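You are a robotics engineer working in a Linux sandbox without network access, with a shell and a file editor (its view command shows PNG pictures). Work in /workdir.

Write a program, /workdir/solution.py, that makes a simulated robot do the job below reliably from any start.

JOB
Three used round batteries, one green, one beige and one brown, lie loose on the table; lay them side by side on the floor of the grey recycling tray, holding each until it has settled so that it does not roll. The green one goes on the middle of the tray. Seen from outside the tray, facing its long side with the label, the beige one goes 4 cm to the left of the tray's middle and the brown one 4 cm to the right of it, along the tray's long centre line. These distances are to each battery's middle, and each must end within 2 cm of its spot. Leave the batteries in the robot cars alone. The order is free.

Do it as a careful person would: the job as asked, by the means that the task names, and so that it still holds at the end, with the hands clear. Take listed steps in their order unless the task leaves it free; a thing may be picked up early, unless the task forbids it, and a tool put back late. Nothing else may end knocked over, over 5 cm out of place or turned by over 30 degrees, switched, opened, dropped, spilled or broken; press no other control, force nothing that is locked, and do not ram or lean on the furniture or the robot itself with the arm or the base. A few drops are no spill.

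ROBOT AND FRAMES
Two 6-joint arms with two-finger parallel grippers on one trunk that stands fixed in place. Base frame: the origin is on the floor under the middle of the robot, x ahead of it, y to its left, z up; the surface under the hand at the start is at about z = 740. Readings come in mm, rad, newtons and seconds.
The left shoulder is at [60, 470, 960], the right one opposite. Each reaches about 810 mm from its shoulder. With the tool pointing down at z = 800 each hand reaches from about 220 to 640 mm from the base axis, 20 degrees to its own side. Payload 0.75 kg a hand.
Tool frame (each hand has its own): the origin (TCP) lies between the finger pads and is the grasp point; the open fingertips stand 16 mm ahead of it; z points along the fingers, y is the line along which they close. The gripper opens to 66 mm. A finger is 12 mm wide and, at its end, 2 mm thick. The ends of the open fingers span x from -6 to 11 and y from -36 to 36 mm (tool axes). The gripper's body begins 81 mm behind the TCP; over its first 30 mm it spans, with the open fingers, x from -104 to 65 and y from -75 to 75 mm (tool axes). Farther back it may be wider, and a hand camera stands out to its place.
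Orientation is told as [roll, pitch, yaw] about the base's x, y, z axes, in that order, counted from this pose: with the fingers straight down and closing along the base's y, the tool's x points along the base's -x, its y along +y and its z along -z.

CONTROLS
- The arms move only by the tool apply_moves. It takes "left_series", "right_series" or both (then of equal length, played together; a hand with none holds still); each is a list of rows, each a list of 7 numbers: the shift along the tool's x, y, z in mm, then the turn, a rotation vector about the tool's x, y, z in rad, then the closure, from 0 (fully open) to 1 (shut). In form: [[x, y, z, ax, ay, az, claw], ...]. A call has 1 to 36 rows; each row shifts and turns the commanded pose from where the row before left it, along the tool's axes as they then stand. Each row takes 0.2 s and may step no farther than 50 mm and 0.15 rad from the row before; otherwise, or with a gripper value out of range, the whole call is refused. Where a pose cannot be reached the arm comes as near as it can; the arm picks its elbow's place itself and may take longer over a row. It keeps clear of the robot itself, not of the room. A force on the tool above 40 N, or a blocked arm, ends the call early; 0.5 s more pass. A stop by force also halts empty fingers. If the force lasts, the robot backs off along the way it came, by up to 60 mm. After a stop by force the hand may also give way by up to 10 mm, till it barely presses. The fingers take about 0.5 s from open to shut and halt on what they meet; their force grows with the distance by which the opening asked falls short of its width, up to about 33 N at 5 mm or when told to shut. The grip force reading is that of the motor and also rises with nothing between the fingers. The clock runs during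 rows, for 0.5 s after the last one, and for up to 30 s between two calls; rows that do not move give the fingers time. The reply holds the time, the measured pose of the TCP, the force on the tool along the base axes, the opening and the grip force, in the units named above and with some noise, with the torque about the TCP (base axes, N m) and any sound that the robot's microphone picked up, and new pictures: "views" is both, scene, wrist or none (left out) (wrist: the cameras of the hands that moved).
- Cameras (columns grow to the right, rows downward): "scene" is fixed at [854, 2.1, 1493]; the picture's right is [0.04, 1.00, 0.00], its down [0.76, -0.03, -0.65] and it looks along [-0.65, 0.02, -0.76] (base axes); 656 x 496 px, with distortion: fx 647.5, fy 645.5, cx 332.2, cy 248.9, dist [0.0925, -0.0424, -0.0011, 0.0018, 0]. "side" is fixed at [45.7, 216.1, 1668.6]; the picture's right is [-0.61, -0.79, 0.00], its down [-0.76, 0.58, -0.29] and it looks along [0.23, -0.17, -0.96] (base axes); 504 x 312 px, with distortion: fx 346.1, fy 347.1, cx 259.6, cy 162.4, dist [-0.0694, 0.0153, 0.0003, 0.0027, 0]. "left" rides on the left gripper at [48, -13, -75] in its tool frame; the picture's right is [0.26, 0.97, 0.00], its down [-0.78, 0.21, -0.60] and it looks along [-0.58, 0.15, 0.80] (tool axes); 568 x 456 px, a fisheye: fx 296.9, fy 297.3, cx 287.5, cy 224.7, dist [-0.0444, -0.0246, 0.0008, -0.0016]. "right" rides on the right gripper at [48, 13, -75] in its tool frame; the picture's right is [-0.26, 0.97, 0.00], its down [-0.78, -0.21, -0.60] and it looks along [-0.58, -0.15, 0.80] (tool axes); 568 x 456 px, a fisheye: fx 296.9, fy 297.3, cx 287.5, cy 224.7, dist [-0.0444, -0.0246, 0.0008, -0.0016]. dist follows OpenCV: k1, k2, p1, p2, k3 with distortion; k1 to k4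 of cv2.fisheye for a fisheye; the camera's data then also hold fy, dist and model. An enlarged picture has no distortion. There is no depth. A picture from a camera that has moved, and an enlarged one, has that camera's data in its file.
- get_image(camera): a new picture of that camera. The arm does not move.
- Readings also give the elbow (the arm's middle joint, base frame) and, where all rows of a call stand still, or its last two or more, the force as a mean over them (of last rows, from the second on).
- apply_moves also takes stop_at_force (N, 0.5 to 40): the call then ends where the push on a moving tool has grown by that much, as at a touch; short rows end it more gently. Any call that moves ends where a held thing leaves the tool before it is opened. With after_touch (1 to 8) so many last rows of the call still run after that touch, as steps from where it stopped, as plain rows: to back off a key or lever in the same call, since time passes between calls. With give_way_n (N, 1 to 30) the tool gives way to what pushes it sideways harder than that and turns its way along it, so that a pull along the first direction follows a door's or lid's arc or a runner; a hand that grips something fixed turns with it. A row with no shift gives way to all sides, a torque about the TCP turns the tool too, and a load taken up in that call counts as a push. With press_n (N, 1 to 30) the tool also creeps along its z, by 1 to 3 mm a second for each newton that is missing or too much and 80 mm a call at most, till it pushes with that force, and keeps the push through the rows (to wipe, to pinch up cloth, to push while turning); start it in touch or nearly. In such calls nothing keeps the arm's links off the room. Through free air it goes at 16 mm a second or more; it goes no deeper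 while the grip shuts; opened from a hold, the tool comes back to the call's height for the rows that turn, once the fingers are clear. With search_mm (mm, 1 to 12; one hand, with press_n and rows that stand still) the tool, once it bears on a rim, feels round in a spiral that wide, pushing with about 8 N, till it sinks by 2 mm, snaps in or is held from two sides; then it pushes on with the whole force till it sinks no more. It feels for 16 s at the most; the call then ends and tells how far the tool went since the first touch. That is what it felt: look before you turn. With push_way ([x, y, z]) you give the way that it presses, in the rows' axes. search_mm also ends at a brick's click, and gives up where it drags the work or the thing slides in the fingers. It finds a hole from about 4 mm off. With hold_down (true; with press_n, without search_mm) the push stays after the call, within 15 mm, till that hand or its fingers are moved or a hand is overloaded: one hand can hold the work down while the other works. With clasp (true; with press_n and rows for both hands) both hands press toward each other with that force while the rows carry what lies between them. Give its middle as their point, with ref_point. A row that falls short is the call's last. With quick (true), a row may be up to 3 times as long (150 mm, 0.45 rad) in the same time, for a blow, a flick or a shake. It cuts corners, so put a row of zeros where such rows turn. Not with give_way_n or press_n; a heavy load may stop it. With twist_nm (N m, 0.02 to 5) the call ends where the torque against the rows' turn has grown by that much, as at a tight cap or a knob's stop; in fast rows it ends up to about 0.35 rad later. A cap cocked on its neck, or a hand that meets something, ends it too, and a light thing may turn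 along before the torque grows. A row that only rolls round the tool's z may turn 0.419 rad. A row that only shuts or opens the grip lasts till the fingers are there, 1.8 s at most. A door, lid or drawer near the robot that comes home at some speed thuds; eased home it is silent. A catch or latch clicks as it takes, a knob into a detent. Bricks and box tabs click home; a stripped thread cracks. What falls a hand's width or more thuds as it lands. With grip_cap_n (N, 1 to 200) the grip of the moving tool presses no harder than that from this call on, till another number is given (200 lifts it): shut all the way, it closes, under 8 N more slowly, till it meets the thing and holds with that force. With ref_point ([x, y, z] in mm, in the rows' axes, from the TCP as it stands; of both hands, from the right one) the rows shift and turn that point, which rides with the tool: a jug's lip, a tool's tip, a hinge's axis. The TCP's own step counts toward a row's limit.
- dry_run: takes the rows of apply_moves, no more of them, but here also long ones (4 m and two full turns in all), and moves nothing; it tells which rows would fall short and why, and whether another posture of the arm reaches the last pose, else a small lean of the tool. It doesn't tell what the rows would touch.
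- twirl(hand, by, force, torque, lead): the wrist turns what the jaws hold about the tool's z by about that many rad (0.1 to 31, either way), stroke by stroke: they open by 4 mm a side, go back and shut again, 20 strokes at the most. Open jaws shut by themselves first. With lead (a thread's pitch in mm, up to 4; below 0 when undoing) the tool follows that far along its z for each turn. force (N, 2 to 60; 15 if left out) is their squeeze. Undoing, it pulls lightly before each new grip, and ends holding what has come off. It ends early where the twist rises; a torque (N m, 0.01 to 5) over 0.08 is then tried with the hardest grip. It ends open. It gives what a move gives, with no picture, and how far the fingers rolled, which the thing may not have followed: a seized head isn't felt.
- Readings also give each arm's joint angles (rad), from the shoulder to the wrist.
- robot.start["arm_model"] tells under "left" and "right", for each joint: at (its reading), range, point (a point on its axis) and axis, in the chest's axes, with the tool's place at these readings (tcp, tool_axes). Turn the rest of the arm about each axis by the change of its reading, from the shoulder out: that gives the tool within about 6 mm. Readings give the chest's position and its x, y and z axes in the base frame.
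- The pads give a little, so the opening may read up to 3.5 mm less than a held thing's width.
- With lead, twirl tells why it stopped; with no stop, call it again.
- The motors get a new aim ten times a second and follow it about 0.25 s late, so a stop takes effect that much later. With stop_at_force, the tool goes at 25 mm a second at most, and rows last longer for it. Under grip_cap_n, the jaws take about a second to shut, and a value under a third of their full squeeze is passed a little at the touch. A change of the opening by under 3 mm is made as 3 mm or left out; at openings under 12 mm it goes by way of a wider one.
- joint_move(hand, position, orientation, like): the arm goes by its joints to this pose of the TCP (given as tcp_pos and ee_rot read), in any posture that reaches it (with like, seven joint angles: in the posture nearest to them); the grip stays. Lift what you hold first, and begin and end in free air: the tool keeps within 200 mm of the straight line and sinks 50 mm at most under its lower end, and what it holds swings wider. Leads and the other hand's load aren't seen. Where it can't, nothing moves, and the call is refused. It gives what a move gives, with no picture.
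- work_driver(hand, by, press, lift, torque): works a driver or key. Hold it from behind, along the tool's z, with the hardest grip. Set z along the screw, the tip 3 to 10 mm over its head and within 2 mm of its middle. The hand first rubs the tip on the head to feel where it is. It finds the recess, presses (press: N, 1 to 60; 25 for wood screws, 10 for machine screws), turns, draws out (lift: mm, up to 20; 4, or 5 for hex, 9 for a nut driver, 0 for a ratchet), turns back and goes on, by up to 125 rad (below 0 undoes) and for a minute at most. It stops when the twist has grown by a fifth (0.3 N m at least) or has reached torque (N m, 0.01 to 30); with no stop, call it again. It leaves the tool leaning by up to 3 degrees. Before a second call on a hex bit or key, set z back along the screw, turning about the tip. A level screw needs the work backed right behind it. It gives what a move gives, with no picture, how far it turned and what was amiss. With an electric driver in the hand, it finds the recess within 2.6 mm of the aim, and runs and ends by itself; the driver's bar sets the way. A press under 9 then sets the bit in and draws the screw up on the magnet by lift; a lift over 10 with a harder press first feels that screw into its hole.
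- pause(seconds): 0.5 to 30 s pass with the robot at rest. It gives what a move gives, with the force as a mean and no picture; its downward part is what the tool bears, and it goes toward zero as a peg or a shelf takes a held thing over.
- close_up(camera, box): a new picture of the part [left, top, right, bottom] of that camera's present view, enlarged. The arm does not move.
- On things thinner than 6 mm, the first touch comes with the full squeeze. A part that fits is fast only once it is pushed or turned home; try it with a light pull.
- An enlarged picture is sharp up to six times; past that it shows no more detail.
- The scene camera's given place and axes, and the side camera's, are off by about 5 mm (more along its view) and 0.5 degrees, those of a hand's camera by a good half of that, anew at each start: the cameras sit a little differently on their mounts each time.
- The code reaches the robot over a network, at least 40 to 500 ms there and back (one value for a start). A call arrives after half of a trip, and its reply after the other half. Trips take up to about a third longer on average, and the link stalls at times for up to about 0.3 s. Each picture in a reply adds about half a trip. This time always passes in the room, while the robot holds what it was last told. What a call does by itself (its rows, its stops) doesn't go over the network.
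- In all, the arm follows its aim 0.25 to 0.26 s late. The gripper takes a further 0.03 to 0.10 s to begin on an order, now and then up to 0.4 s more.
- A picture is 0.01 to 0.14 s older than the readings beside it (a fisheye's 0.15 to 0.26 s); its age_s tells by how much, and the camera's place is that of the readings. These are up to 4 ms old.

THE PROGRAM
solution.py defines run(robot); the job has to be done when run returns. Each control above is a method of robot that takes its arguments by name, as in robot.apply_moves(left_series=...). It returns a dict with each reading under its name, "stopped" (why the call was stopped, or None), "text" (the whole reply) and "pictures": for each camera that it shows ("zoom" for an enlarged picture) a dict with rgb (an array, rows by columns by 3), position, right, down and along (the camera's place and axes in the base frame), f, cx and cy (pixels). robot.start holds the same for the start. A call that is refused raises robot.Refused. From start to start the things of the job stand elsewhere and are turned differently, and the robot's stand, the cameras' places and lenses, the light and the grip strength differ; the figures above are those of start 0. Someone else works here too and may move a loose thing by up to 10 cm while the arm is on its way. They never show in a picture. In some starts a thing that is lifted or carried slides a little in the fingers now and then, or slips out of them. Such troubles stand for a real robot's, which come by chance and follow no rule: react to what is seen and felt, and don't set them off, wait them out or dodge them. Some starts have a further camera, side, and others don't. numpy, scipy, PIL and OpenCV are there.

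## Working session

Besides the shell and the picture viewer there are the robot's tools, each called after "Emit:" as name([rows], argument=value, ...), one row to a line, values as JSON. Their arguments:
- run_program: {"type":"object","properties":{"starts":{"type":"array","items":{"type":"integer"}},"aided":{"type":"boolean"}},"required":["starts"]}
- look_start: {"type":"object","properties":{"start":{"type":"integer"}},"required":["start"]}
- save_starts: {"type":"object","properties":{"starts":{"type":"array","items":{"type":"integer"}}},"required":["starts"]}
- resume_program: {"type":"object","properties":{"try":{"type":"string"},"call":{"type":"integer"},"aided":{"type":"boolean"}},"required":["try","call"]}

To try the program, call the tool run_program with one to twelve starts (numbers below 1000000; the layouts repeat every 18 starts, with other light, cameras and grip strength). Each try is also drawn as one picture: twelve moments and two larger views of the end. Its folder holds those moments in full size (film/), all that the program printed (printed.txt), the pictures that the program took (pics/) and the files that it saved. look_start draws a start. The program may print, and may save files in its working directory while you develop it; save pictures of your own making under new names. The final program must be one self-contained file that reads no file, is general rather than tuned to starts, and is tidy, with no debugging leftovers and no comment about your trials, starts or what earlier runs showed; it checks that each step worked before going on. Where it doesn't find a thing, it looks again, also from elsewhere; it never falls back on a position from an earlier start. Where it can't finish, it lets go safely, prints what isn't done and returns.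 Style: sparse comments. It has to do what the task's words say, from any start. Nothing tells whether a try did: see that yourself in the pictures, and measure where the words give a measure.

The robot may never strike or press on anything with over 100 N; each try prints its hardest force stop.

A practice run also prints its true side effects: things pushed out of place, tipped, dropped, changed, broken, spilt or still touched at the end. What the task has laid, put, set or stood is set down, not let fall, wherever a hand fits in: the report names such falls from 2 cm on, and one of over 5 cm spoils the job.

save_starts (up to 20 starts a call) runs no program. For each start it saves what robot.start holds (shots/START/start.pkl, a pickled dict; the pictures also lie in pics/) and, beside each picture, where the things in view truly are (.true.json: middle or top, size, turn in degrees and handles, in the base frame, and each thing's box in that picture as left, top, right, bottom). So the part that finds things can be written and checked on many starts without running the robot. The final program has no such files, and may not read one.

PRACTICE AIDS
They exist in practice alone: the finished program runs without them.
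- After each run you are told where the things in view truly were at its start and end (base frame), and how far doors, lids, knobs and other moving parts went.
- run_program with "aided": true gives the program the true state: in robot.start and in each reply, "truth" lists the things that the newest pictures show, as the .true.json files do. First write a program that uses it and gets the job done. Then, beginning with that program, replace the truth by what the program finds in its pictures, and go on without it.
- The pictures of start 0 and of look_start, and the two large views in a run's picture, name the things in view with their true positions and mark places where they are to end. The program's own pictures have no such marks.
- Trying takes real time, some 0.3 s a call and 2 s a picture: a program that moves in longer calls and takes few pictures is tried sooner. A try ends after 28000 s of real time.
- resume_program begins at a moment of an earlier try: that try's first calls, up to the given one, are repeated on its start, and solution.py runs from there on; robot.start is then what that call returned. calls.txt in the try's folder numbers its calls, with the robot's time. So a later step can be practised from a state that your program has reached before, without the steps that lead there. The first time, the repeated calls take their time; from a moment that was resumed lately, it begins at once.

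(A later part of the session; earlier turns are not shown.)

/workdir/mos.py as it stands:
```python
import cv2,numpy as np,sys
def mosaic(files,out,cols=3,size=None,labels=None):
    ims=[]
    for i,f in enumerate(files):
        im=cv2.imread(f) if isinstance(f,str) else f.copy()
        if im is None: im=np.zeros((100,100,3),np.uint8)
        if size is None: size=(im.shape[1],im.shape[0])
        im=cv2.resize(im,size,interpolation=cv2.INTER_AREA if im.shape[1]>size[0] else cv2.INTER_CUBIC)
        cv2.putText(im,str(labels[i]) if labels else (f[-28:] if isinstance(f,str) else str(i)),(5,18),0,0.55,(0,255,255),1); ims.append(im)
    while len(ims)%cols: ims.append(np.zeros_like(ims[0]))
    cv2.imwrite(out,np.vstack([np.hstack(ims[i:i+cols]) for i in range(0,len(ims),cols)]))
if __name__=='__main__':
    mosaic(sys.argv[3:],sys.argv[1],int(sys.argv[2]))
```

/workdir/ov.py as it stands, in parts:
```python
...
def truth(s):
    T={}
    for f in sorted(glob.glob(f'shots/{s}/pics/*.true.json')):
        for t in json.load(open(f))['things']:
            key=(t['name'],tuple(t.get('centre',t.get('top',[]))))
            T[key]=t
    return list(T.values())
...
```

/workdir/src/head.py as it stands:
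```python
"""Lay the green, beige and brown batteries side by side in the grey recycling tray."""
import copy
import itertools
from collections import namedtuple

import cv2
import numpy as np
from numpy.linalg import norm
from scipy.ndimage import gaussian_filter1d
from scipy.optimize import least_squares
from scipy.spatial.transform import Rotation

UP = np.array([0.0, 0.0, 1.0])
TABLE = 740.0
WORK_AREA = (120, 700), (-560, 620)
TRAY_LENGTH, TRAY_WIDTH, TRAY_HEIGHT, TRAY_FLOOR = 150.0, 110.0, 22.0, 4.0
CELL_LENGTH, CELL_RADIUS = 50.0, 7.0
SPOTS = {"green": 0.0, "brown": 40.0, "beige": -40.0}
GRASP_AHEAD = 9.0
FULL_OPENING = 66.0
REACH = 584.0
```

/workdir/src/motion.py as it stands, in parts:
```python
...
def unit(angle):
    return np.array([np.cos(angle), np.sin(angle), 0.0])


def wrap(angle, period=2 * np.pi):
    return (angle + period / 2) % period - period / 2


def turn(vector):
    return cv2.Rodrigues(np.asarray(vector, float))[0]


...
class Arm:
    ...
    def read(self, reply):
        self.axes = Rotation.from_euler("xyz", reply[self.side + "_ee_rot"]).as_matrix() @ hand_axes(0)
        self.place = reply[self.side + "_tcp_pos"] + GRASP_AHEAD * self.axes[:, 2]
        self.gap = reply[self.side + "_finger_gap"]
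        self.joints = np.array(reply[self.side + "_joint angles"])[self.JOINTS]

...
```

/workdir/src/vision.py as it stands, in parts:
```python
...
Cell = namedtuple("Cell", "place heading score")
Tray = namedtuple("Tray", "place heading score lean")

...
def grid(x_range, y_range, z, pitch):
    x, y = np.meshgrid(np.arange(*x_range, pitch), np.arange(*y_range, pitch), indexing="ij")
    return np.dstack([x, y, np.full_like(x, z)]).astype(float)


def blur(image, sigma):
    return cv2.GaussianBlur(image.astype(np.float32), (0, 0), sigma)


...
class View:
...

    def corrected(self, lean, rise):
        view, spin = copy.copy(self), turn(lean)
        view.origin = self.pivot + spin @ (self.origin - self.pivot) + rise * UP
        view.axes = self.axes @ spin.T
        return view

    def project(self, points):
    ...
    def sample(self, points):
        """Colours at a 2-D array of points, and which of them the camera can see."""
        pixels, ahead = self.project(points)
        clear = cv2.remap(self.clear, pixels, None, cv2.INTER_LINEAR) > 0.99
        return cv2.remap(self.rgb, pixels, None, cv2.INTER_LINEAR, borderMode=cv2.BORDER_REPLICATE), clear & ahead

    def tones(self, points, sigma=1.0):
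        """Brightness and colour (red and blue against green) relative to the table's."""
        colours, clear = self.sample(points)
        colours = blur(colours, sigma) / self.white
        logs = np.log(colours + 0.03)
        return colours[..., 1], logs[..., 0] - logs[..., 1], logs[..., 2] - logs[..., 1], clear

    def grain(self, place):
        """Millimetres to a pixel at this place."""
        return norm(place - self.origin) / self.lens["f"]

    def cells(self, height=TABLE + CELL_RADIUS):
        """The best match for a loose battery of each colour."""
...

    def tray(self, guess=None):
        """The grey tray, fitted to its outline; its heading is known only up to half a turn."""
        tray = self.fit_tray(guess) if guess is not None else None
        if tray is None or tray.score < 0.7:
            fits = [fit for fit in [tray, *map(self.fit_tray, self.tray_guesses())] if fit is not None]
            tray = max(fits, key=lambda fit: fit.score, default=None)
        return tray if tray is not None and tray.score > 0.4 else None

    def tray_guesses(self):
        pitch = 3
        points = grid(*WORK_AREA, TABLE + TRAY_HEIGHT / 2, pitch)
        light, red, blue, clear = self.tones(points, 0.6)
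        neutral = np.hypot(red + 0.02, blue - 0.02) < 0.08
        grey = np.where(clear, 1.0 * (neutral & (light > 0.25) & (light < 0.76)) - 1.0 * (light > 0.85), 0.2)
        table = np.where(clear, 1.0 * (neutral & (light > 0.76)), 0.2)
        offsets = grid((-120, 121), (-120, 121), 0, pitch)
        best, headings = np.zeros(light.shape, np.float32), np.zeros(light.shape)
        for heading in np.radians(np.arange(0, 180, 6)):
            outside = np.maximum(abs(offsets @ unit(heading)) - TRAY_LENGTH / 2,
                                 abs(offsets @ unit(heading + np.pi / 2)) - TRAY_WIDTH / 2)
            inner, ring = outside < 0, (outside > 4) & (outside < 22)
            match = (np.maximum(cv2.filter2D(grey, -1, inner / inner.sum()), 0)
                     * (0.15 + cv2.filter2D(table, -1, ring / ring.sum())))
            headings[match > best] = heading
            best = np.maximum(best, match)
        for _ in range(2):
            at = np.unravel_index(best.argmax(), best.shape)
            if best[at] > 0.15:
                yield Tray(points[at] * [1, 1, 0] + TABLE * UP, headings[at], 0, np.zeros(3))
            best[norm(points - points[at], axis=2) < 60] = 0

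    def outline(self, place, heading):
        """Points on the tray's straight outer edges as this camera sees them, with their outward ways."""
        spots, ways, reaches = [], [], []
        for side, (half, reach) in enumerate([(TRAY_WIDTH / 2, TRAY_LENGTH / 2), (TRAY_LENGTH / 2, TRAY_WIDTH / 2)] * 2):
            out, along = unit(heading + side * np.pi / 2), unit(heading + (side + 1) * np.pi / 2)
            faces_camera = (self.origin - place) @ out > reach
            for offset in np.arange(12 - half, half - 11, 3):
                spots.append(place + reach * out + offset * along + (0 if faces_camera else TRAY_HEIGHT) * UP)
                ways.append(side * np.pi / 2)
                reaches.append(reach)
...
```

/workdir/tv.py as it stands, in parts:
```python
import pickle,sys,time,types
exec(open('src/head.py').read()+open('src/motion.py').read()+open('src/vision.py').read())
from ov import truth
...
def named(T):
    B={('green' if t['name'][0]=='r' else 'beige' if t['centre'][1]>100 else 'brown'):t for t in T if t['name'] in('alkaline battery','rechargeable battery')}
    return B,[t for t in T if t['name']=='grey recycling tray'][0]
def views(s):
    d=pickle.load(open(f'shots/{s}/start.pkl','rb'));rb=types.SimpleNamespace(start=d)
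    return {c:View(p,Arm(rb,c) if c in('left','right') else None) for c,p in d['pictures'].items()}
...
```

View /tmp/a.png

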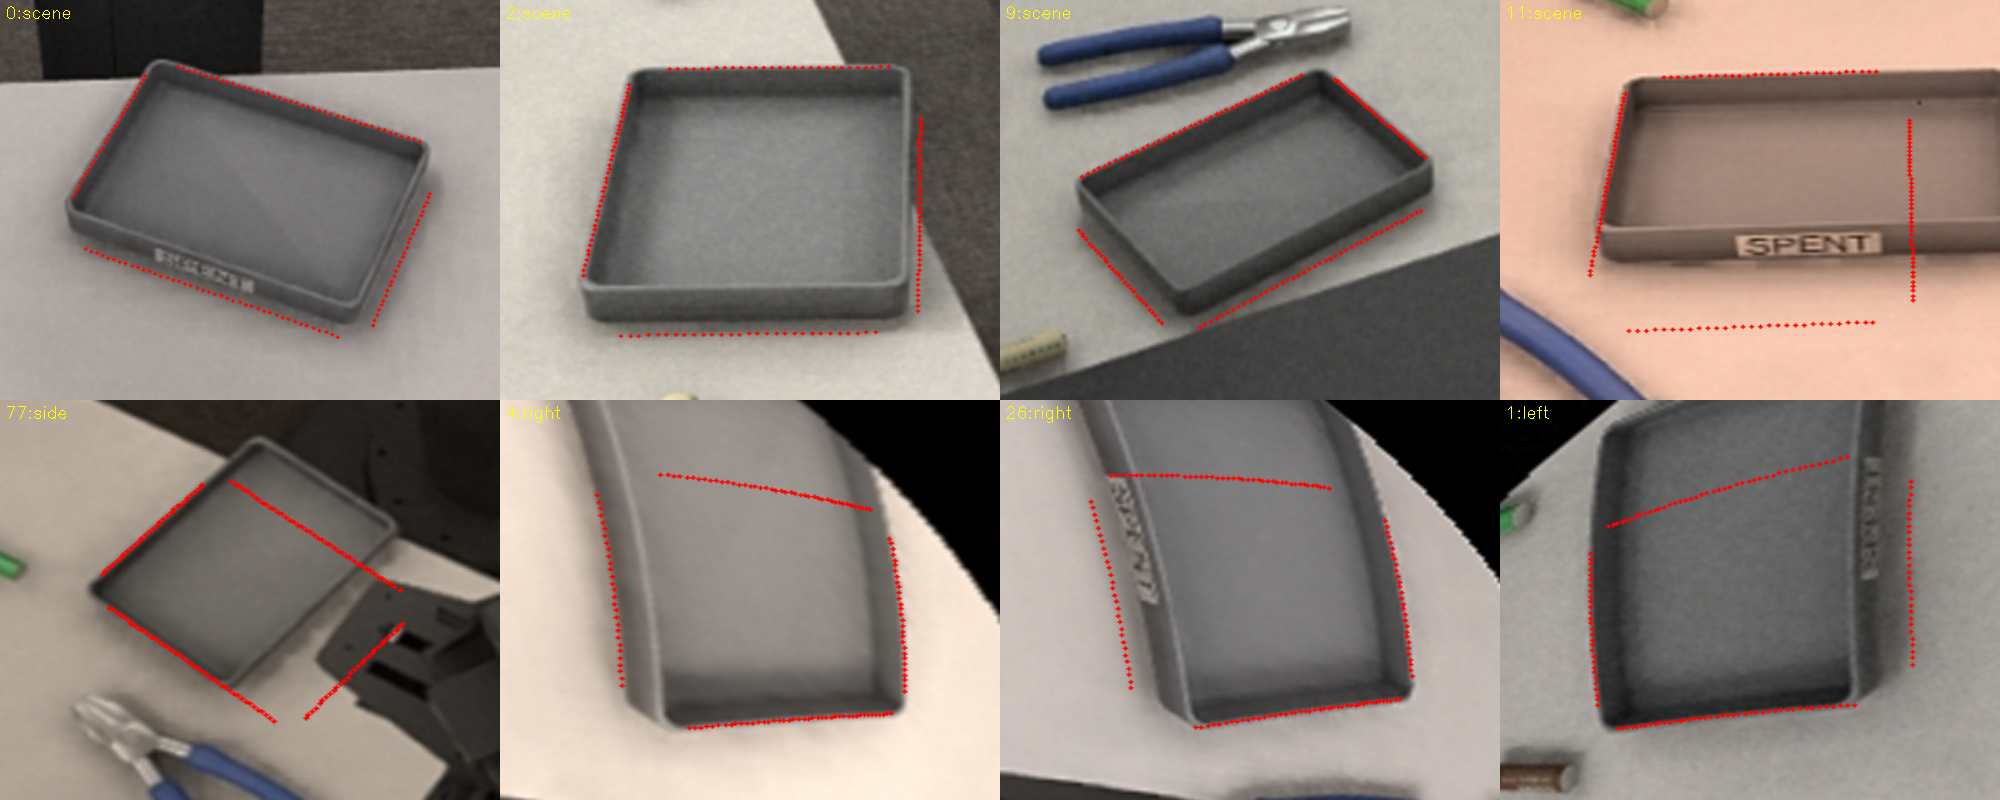

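```bash
cd /workdir; cat > t1.py <<'E'
from tv import *
from mos import mosaic
ims=[]
for s,c in((0,'scene'),(2,'scene'),(11,'scene'),(6,'scene'),(13,'scene'),(8,'side')):
    v=views(s)[c];B,tr=named(truth(s));a=np.radians(tr['yaw'])
    g=grid((-80,80),(-105,105),0,1/3);P=np.r_[tr['centre'][:2],762]+g[...,1:2]*unit(a)-g[...,0:1]*unit(a+np.pi/2)
    im=np.clip(v.sample(P)[0][...,::-1]/v.white[::-1]*240,0,255).astype(np.uint8).copy()
    cv2.rectangle(im,(90,75),(540,405),(0,0,255));ims.append(im)
mosaic(ims,'/tmp/a.png',3)
E
python3 t1.py
```

```text
(no output)
```

View /tmp/a.png

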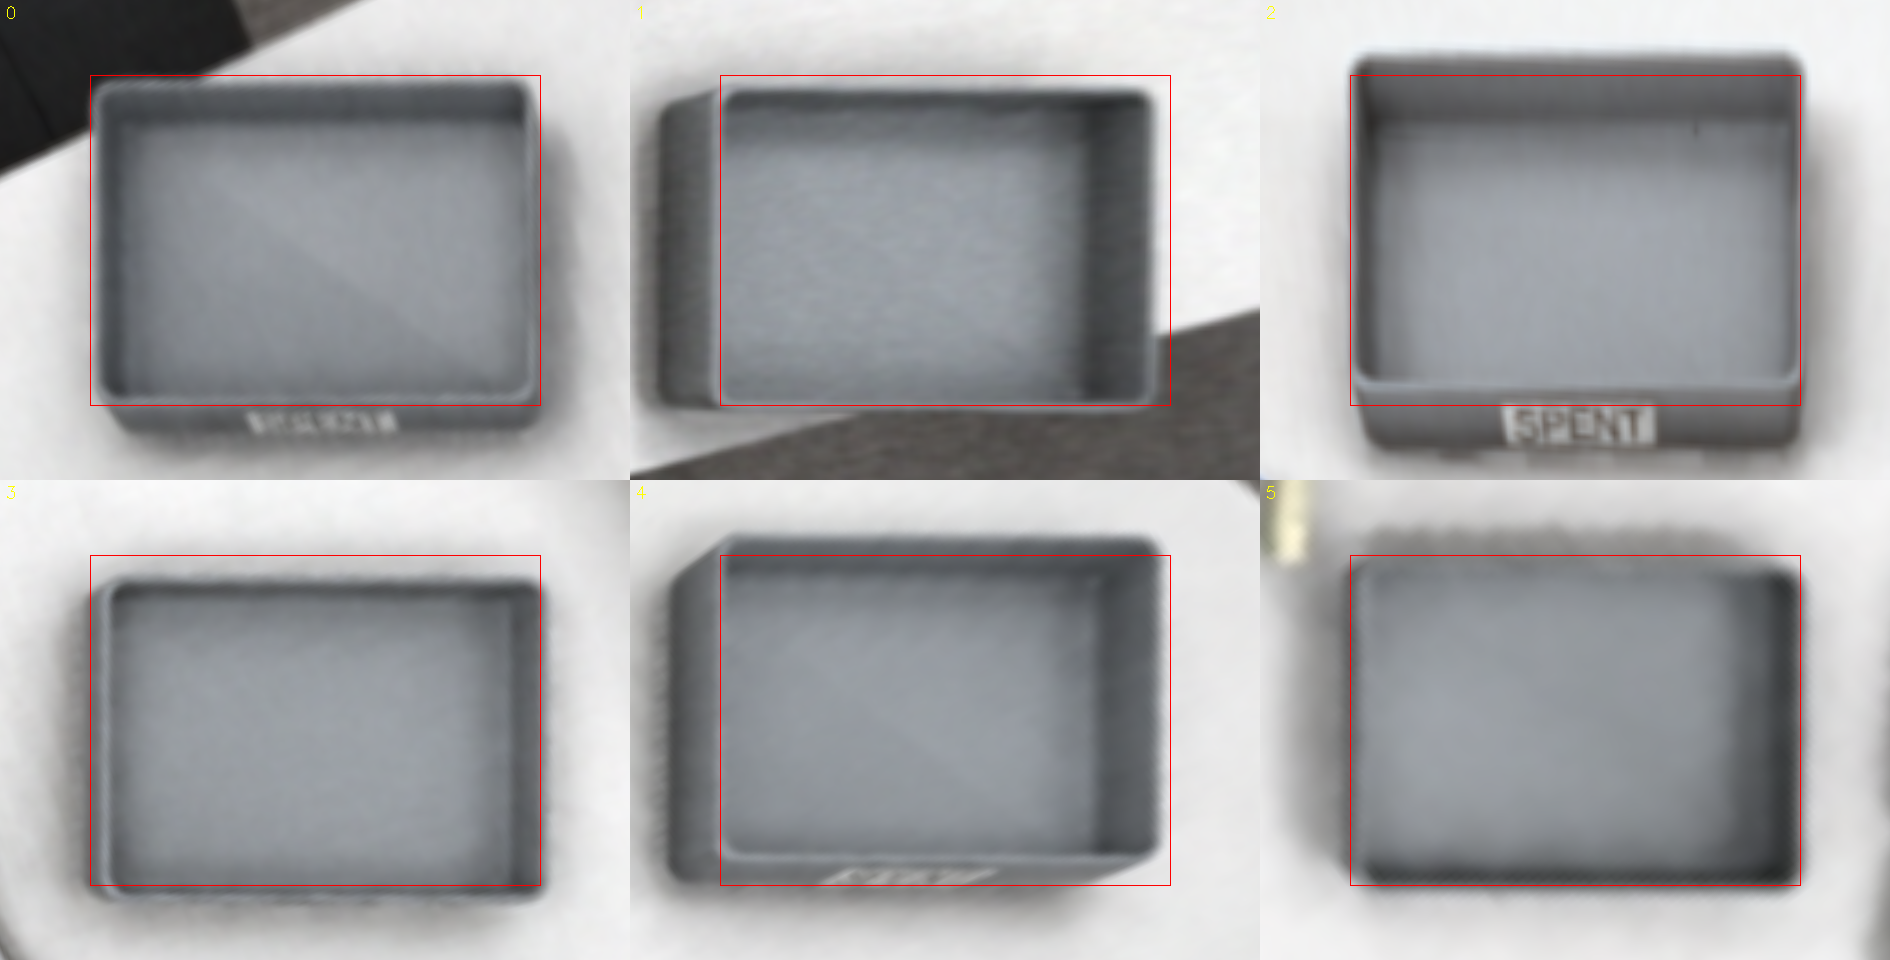

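```bash
cd /workdir; python3 - <<'E'
s=open('src/vision.py').read()
i=s.index("    def tray(self, guess=None):")
s=s[:i]+'''    def tray(self, guess=None):
        """The grey tray; its heading is the one nearest the guess, up to half a turn."""
        fits = [] if guess is None else [self.fit_tray(guess)]
        if not fits or fits[0].score < 0.7:
            for place in self.grey_patches():
                rough = [self.fit_tray(Tray(place, heading, 0, np.zeros(3)), stages=(7,))
                         for heading in np.arange(4) * np.pi / 4]
                fits.append(self.fit_tray(max(rough, key=lambda fit: fit.score)))
        tray = max(fits, key=lambda fit: fit.score, default=None)
        if tray is None or tray.score < 0.45:
            return None
        near = 0 if guess is None else guess.heading
        return tray._replace(heading=near + wrap(tray.heading - near, np.pi))

    def grey_patches(self):
        points = grid(*WORK_AREA, TABLE + TRAY_HEIGHT / 2, 4)
        light, red, blue, clear = self.tones(points, 0.5)
        neutral = clear & (np.hypot(red + 0.02, blue - 0.02) < 0.07)
        grey, table = blur(neutral & (light > 0.33) & (light < 0.76), 8), blur(neutral & (light > 0.76), 22)
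        match = grey ** 2 * np.minimum(table, 0.25)
        for _ in range(2):
            at = np.unravel_index(match.argmax(), match.shape)
            if match[at] > 0.01:
                yield np.r_[points[at][:2], TABLE]
            match[norm(points - points[at], axis=2) < 90] = 0

    def draw_tray(self, rays, fit, soft):
        """The brightness that a tray would give these rays, and how far it covers them."""
        view = self.corrected(fit[3:6])
        frame = turn(UP * fit[2])
        origin, sights = (view.origin - [*fit[:2], TABLE]) @ frame, rays @ view.axes @ frame
        slopes = sights[..., :2] / np.minimum(sights[..., 2:], -1e-3)

        def outside(height, inset):
            past = abs(origin[:2] + slopes * (height - origin[2])) - [TRAY_LENGTH / 2 - 8.5 - inset, TRAY_WIDTH / 2 - 8.5 - inset]
            x, y = past[..., 0], past[..., 1]
            return np.hypot(np.maximum(x, 0), np.maximum(y, 0)) + np.minimum(np.maximum(x, y), 0) - 8

        def paint(below, distance, shade):
            return below + (shade - below) * (0.5 - 0.5 * np.tanh(distance / soft))

        rim, base, floor = outside(TRAY_HEIGHT, 0), outside(0, 4), outside(2, 6.5)
        body = np.minimum(np.minimum(rim, base), outside(TRAY_HEIGHT / 2, 2))
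        light = paint(paint(1 - 0.4 * np.exp(-np.maximum(base, 0) / 8), body, 0.42), rim, 0.56)
        inner = paint(0.37, floor, 0.62 - 0.16 * np.exp(np.minimum(floor, 0) / 10))
        return paint(light, rim + 2.5, inner), body

    def fit_tray(self, guess, stages=(7, 3, 1.5)):
        """Fit the tray's place and heading together with the camera's error and the light."""
        doubt = np.array([0.001, 0.001, 4, 0.3] if self.arm is None else [0.05, 0.05, 4, 0.3])
        fit = np.r_[guess.place[:2], guess.heading, 0, 0, 0, 0]
        nudges = np.diag([0.3, 0.3, 0.003, 0.001, 0.001, 0.3, 0.01])
        for pitch in stages:
            view = self.corrected(fit[3:6])
            points = grid((-110, 111), (-90, 91), TRAY_HEIGHT / 2, pitch) @ turn(UP * fit[2]).T + [*fit[:2], TABLE]
            light, red, blue, clear = view.tones(points, 0.6)
            usable = clear & (np.hypot(red + 0.015, blue - 0.015) < 0.085) & (light > 0.17)
            rays = (points - view.origin) @ view.axes.T
            soft = np.hypot(0.8 * pitch, self.grain(guess.place))

            def misses(fit):
                drawn = np.minimum(self.draw_tray(rays[usable], fit, soft)[0] * np.exp(fit[6]), 255 / self.white[1])
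                return (drawn - light[usable]) / 0.08

            for _ in range(8):
                miss = misses(fit)
                slopes = np.array([(misses(fit + nudge) - miss) / nudge.sum() for nudge in nudges])
                weighted = slopes / (1 + miss ** 2 / pitch) ** 2 * (pitch / 12) ** 2
                prior = np.r_[1e-3, 1e-3, 1, doubt ** -2]
                step = np.linalg.solve(weighted @ slopes.T + np.diag(prior), weighted @ miss + prior * np.r_[0, 0, 0, fit[3:]])
                fit = fit - step * min(1.3, 2 * pitch / (norm(step[:2]) + 1e-9))
        body = self.draw_tray(rays, fit, soft)[1]
        match = np.zeros(light.shape)
        match[usable] = np.exp(-0.5 * (misses(fit) / 1.3) ** 2)
        tray, border = clear & (body < 0), clear & (body > 0) & (body < 20)
        shown = min(tray.sum() / (body < 0).sum() / 0.45, 1) if tray.any() else 0
        score = shown * match[tray].sum() / (tray.sum() + 1) * min(match[border].sum() / (border.sum() + 1) / 0.6, 1)
        return Tray(np.r_[fit[:2], TABLE], fit[2], score * np.exp(-np.maximum(abs(fit[3:] / doubt) - 3, 0).sum()), fit[3:6])

    def wall(self, tray, side):
        view = self.corrected(tray.error)
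        out = unit(tray.heading + side * np.pi / 2)
        middle = tray.place + out * (TRAY_WIDTH / 2 - 2.5)
        up, along = np.mgrid[28:-6:-0.5, -70:70:0.5]
        points = middle + along[..., None] * unit(tray.heading) * -side + up[..., None] * UP + (up[..., None] - 11) * out * 4 / 22
        sight = view.origin - middle - 11 * UP
        return view.sample(points), sight @ (out - UP * 4 / 22) / norm(sight) * TRAY_HEIGHT / self.grain(middle)
'''
s=s.replace('''    def corrected(self, lean, rise):
        view, spin = copy.copy(self), turn(lean)
        view.origin = self.pivot + spin @ (self.origin - self.pivot) + rise * UP''','''    def corrected(self, error):
        """This view with its camera leant about the base's x and y and raised."""
        view, spin = copy.copy(self), turn([*error[:2], 0])
        view.origin = self.pivot + spin @ (self.origin - self.pivot) + error[2] * UP''')
s=s.replace('"place heading score lean"','"place heading score error"')
open('src/vision.py','w').write(s)
E
cat > dv.py <<'E'
from tv import *
from mos import mosaic
def draw(v,t,crop=True,cells={}):
    im=np.ascontiguousarray(v.lens['rgb'][...,::-1]);im=cv2.resize(im,None,fx=2,fy=2,interpolation=cv2.INTER_CUBIC)
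    w=v if t is None else v.corrected(t.error)
    for n,c in cells.items():
        u=w.project(c.place+np.linspace(-25,25,11)[:,None]*unit(c.heading))[0]*2+.5
        for a in u: cv2.circle(im,(int(a[0]),int(a[1])),2,(255,0,255),-1)
    if t is None: return cv2.resize(im,(500,400))
    P=np.array([[x,s*54.5,22] for x in range(-66,67,4) for s in(1,-1)]+[[s*74.5,y,22] for y in range(-46,47,4) for s in(1,-1)])
    u=w.project(t.place+P@turn(UP*t.heading).T)[0]*2+.5
    for a in u: cv2.circle(im,(int(round(a[0])),int(round(a[1]))),1 if crop else 2,(0,0,255),-1)
    if crop:
        l,tp=np.maximum(u.min(0)-50,0).astype(int);r,b=(u.max(0)+50).astype(int);im=im[tp:b,l:r]
    return cv2.resize(im,(500,400),interpolation=cv2.INTER_AREA) if im.size else np.zeros((400,500,3),np.uint8)
if __name__=='__main__':
    ims=[];lab=[]
    for a in sys.argv[1:]:
        s,c=a.split(':');v=views(int(s))[c];t0=time.time();x=v.tray();B,tr=named(truth(int(s)))
        print(a,tr['centre'],tr['yaw'],list(v.grey_patches()),x and (x.place[:2],round(np.degrees(x.heading)),round(x.score,2),np.degrees(x.error[:2]),round(x.error[2])),round(time.time()-t0,2))
        ims.append(draw(v,x));lab.append(a)
    mosaic(ims,'/tmp/a.png',4,labels=lab)
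E
export OMP_NUM_THREADS=1 OPENBLAS_NUM_THREADS=1; python3 dv.py 0:scene 2:scene 9:scene 11:scene 77:side 4:right 26:right 1:left; python3 tv.py 0 78 | grep -A12 "tray" | grep tray
```

```text
0:scene [369.0, 47.0, 751.0] 64.0 [array([376.,  48., 740.]), array([312., -16., 740.])] (array([375.4,  47.5]), 64, np.float64(0.85), array([0., 0.]), -5) 0.42
2:scene [290.0, 31.0, 751.0] -105.0 [array([288.,  44., 740.]), array([ 204., -172.,  740.])] (array([288.8,  47.7]), 75, np.float64(0.84), array([ 0.1, -0. ]), -7) 0.44
9:scene [349.0, 135.0, 751.0] 104.0 [array([196., -48., 740.]), array([324., 148., 740.])] (array([331. , 143.5]), -76, np.float64(0.82), array([0., 0.]), -2) 0.44
11:scene [419.0, 99.0, 751.0] 133.0 [array([412., 100., 740.]), array([ 184., -424.,  740.])] (array([425.4, 108.1]), -47, np.float64(0.78), array([ 0., -0.]), -11) 0.42
77:side [348.0, 19.0, 751.0] -9.0 [array([352.,  32., 740.]), array([ 180., -560.,  740.])] (array([346.8,  20.1]), -9, np.float64(0.62), array([ 0., -0.]), -5) 0.41
4:right [387.0, 110.0, 751.0] -176.0 [array([408., 108., 740.]), array([328.,  64., 740.])] (array([392.5, 103.5]), 1, np.float64(0.9), array([-1.8, -0.9]), -2) 0.29
26:right [341.0, 168.0, 751.0] 5.0 [array([348., 168., 740.]), array([276., 112., 740.])] (array([336.6, 165.3]), 5, np.float64(0.9), array([-0.7, -0.5]), -2) 0.32
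1:left [349.0, 39.0, 751.0] -172.0 [array([360.,  56., 740.]), array([428., 616., 740.])] (array([356.3,  71.2]), 10, np.float64(0.88), array([ 3.7, -1.4]), 0) 0.37
['scene'] tray 74 / 78 err [10.3 17.7 22. ] yaw [0.3 0.7 1.5] score [63.8 76.7 86.7] miss [28, 31, 46, 63]
['side'] tray 72 / 78 err [  4.7   8.7 329.3] yaw [ 0.3  0.8 52. ] score [51.9 71.3 85.8] miss 
    BAD (53, 'side', 'tray') [329.3  52. ] 0.52 [ 123.2 -249.4  740. ]
['left', 'right'] tray 134 / 156 err [26.  49.7 98.6] yaw [ 2.3  7.2 87.3] score [46.5 68.2 86. ] miss 
    BAD (7, 'left', 'tray') [86.2 83.5] 0.63 [422.   -4.7 740. ]
    BAD (10, 'left', 'tray') [ 68.1 -75.9] 0.54 [297.9   2.  740. ]
    BAD (25, 'right', 'tray') [83.9 86.2] 0.88 [387.1 139.6 740. ]
    BAD (30, 'right', 'tray') [98.6 82.5] 0.85 [365.3 162.4 740. ]
    BAD (31, 'left', 'tray') [  8.  -64.2] 0.47 [390.3  67.  740. ]
    BAD (41, 'left', 'tray') [18.8 68.4] 0.69 [364.8  10.5 740. ]
    BAD (43, 'right', 'tray') [63.9 81.3] 0.8 [385.8 119.  740. ]
    BAD (46, 'left', 'tray') [ 53.8 -87.3] 0.66 [293.6  15.7 740. ]
    BAD (61, 'right', 'tray') [66.6 85.2] 0.87 [395.4 117.8 740. ]
```

View /tmp/a.png

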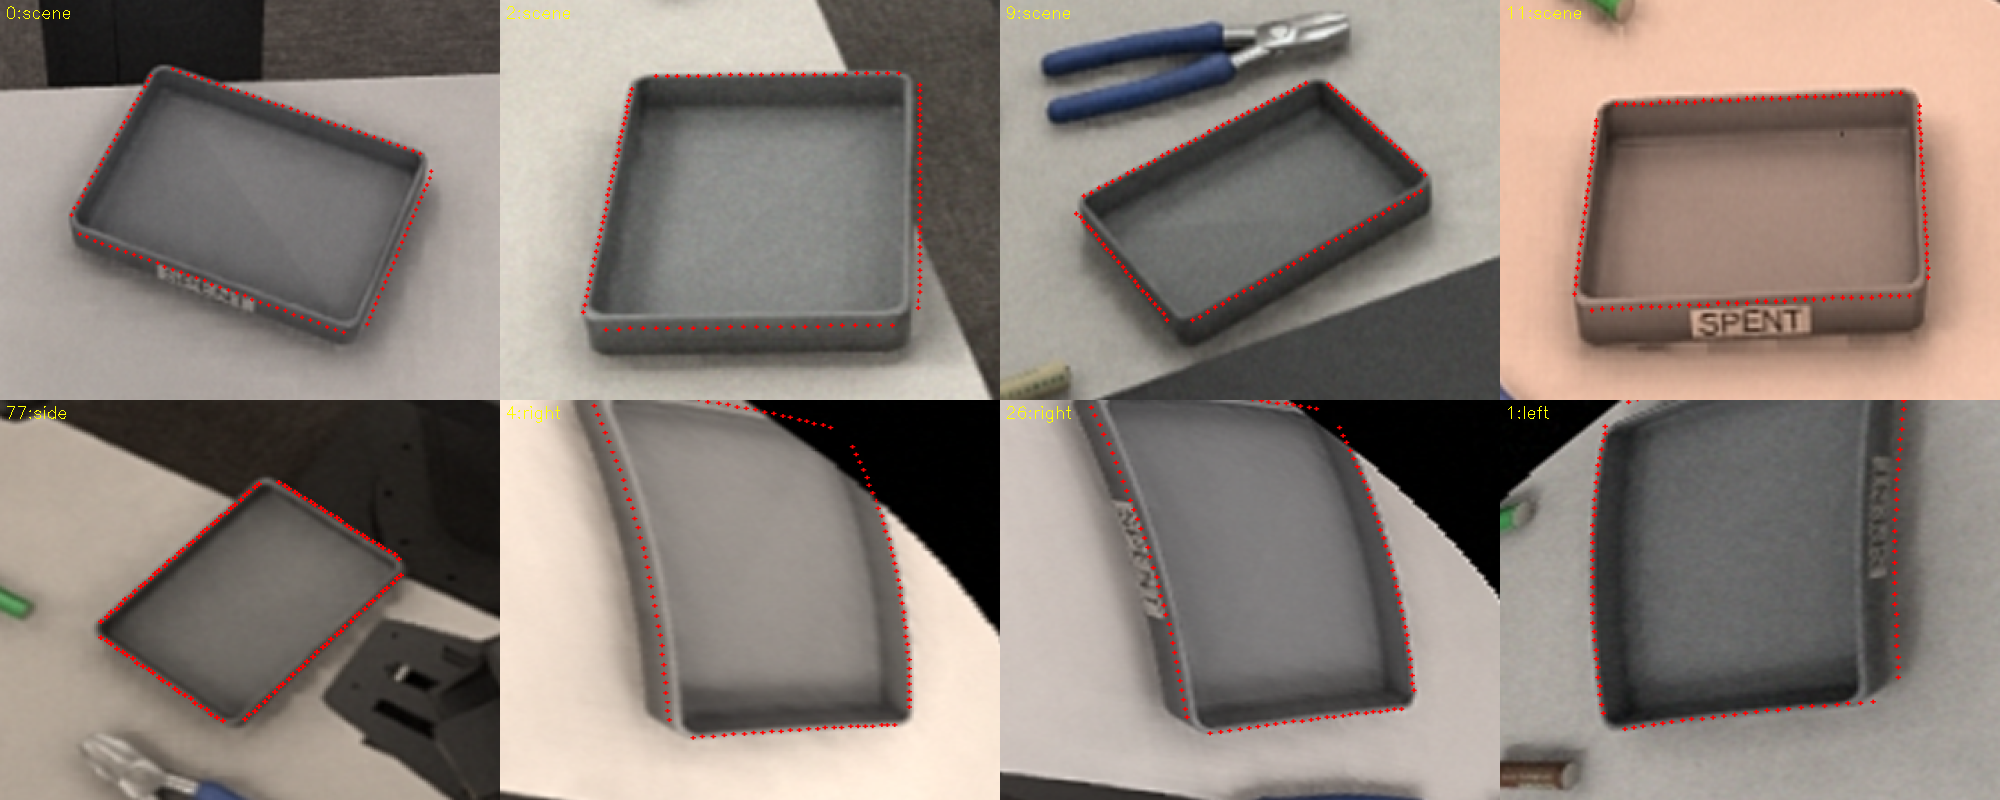

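```bash
cd /workdir && ls && cat src/head.py src/motion.py
```

```text
dv.py
geo.py
kin.py
mos.py
ov.py
pics
pnp.py
runs
short.sh
shots
solution.py
src
start0
t1.py
tv.py
"""Lay the green, beige and brown batteries side by side in the grey recycling tray."""
import copy
import itertools
from collections import namedtuple

import cv2
import numpy as np
from numpy.linalg import norm
from scipy.ndimage import gaussian_filter1d
from scipy.optimize import least_squares
from scipy.spatial.transform import Rotation

UP = np.array([0.0, 0.0, 1.0])
TABLE = 740.0
WORK_AREA = (120, 700), (-560, 620)
TRAY_LENGTH, TRAY_WIDTH, TRAY_HEIGHT, TRAY_FLOOR = 150.0, 110.0, 22.0, 4.0
CELL_LENGTH, CELL_RADIUS = 50.0, 7.0
SPOTS = {"green": 0.0, "brown": 40.0, "beige": -40.0}
GRASP_AHEAD = 9.0
FULL_OPENING = 66.0
REACH = 584.0


# ---------------------------------------------------------------- arms

def unit(angle):
    return np.array([np.cos(angle), np.sin(angle), 0.0])


def wrap(angle, period=2 * np.pi):
    return (angle + period / 2) % period - period / 2


def turn(vector):
    return cv2.Rodrigues(np.asarray(vector, float))[0]


def turn_vector(matrix):
    return Rotation.from_matrix(matrix).as_rotvec()


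def hand_axes(heading, pitch=0.0, roll=0.0):
    """Tool axes for a battery along `heading`, tipped about the closing line and about the battery."""
    return turn(UP * heading) @ turn([roll, 0, 0]) @ turn([0, pitch, 0]) @ np.diag([-1.0, 1, -1])


def split_axes(axes):
    """The lean (a level rotation vector) and the heading that make up these tool axes."""
    way = np.cross(-UP, axes[:, 2])
    lean = way * np.arctan2(norm(way), -axes[2, 2]) / max(norm(way), 1e-9)
    ahead = turn(-lean) @ -axes[:, 0]
    return lean, np.arctan2(ahead[1], ahead[0])


class Interrupted(Exception):
    pass


class Arm:
    """One arm. Its poses are those of the grasp point, where a held battery's middle lies."""

    JOINTS = [0, 1, 3, 4, 5, 6]

    def __init__(self, robot, side):
        self.robot, self.side = robot, side
        self.sign = 1 if side == "left" else -1
        model = robot.start["arm_model"][side]
        chest = np.array(robot.start["chest position"], float)
        self.zero, self.limits, self.points, self.pins = (
            np.array(model[key], float)[self.JOINTS] for key in ("at", "range", "point", "axis"))
        self.points += chest
        self.pins /= norm(self.pins, axis=1, keepdims=True)
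        self.tool = Rotation.from_matrix(np.array(model["tool_axes"]).T).as_matrix()
        self.tip = chest + model["tcp"] + GRASP_AHEAD * self.tool[:, 2]
        self.shoulder = self.points[1]
        self.forearm = norm(self.tip - self.points[4])
        # How far each joint trails its command when it turns down and up; refined as it moves.
        self.lag = np.array([[-3.0, -28, -5, -1, -6, -4], [3, 9, 9, 1, 2, 4]]) / 1000
        self.read(robot.start)
        self.command = self.aim = (self.place, self.axes)
        self.opening = self.gap

    def read(self, reply):
        self.axes = Rotation.from_euler("xyz", reply[self.side + "_ee_rot"]).as_matrix() @ hand_axes(0)
        self.place = reply[self.side + "_tcp_pos"] + GRASP_AHEAD * self.axes[:, 2]
        self.gap = reply[self.side + "_finger_gap"]
        self.joints = np.array(reply[self.side + "_joint angles"])[self.JOINTS]

    def forward(self, joints):
        spin, shift, points, pins = np.eye(3), np.zeros(3), [], []
        for point, pin, angle in zip(self.points, self.pins, joints - self.zero):
            points.append(spin @ point + shift)
            pins.append(spin @ pin)
            step = turn(pins[-1] * angle)
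            spin, shift = step @ spin, step @ (shift - points[-1]) + points[-1]
        place = spin @ self.tip + shift
        return place, spin @ self.tool, np.vstack([np.cross(pins, place - points).T, np.transpose(pins)])

    def inverse(self, place, axes, joints):
        for _ in range(40):
            at, at_axes, jacobian = self.forward(joints)
            miss = np.r_[place - at, turn_vector(axes @ at_axes.T)]
            if norm(miss[:3]) < 0.02 and norm(miss[3:]) < 1e-4:
                return joints
            step = np.linalg.lstsq(jacobian, miss, rcond=None)[0]
            joints = joints + step * min(1, 0.3 / abs(step).max())
        return None

    def bearing(self, place):
        return np.arctan2(*(place - self.shoulder)[1::-1])

    def stretch(self, place, axes):
        return norm(place - self.forearm * axes[:, 2] - self.shoulder)

    def wrist_turn(self, place, axes):
        return wrap(split_axes(axes)[1] - self.bearing(place))

    def line(self, start, end, shares):
        """Poses along a straight line, turning the way that the wrist allows."""
        leans = [split_axes(axes)[0] for _, axes in (start, end)]
        headings = [self.bearing(place) + self.wrist_turn(place, axes) for place, axes in (start, end)]
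        return [(start[0] + s * (end[0] - start[0]),
                 turn(leans[0] + s * (leans[1] - leans[0])) @ hand_axes(headings[0] + s * (headings[1] - headings[0])))
                for s in shares]

    def rows(self, poses):
        rows, (place, axes) = [], self.command
        tcp = place - GRASP_AHEAD * axes[:, 2]
        for place, new_axes in poses:
            new_tcp = place - GRASP_AHEAD * new_axes[:, 2]
            shift, spin = axes.T @ (new_tcp - tcp), turn_vector(axes.T @ new_axes)
            parts = int(max(norm(shift) / 48, norm(spin) / 0.145)) + 1
            for part in range(parts):
                step = np.r_[turn(-spin * part / parts) @ shift / parts, spin / parts, 1 - self.opening / FULL_OPENING]
                rows.append([float(v) for v in step])
            tcp, axes = new_tcp, new_axes
        return rows

    def play(self, poses, **options):
        rows = self.rows(poses)
        for first in range(0, len(rows), 36):
            reply = self.robot.apply_moves(**{self.side + "_series": rows[first:first + 36]}, **options)
            self.read(reply)
            if reply["stopped"]:
                self.command = self.aim = (self.place, self.axes)
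                raise Interrupted(reply["stopped"])
        self.command = poses[-1]

    def move(self, place, axes=None, step=30.0, free=True):
        """Go straight to a pose, leading each joint by its friction lag."""
        end = (np.array(place, float), self.aim[1] if axes is None else axes)
        start = (self.place, self.axes) if free else self.aim
        swing = abs(self.wrist_turn(*end) + self.bearing(end[0]) - self.wrist_turn(*start) - self.bearing(start[0]))
        count = int(max(norm(end[0] - start[0]) / step, swing / 0.12, norm(turn_vector(end[1] @ start[1].T)) / 0.1)) + 1
        shares = np.arange(1, count + 1) / count
        if count > 2:
            shares = np.r_[0.4 / count, shares[:-1], 1 - 0.3 / count, 1]
        joints = self.inverse(*start, self.joints)
        lead = self.inverse(*self.command, joints) - joints
        poses = []
        for pose in self.line(start, end, shares):
            ahead = self.inverse(*pose, joints)
            if ahead is None:
                raise Interrupted("out of reach")
            lead = np.clip(lead + 12 * (ahead - joints), *self.lag)
            joints = ahead
            poses.append(self.forward(joints + lead)[:2])
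        before = self.joints
        self.play(poses + poses[-1:] * (2 if free else 1))
        self.aim = end
        if free:
            short = joints - self.inverse(self.place, self.axes, joints)
            moved = abs(self.joints - before) > 0.01
            for lag in self.lag:
                lag += 0.6 * np.clip(short, -0.01, 0.01) * (moved & (lead == lag))
            self.lag[0] = np.minimum(self.lag[0], self.lag[1] - 0.001)

    def relax(self):
        """Bring the command into the middle of the dead band, so that the hand bears on nothing."""
        joints = self.inverse(self.place, self.axes, self.joints)
        self.play([self.forward(joints + 0.35 * self.lag[0] + 0.65 * self.lag[1])[:2]] * 2)
        self.aim = (self.place, self.axes)

    def grip(self, opening, wait=3):
        self.opening = opening
        self.play([self.command] * wait)

    def feel_down(self, lowest):
        """Sink in small steps till the hand no longer follows. False if nothing was met."""
        stalls = 0
        while self.aim[0][2] > lowest:
            before = self.place[2]
            self.move(self.aim[0] - 2.5 * UP, free=False)
            stalls = stalls + 1 if before - self.place[2] < 0.9 else 0
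            if stalls >= 2 and self.place[2] - self.aim[0][2] > 4:
                return True
        return False
```

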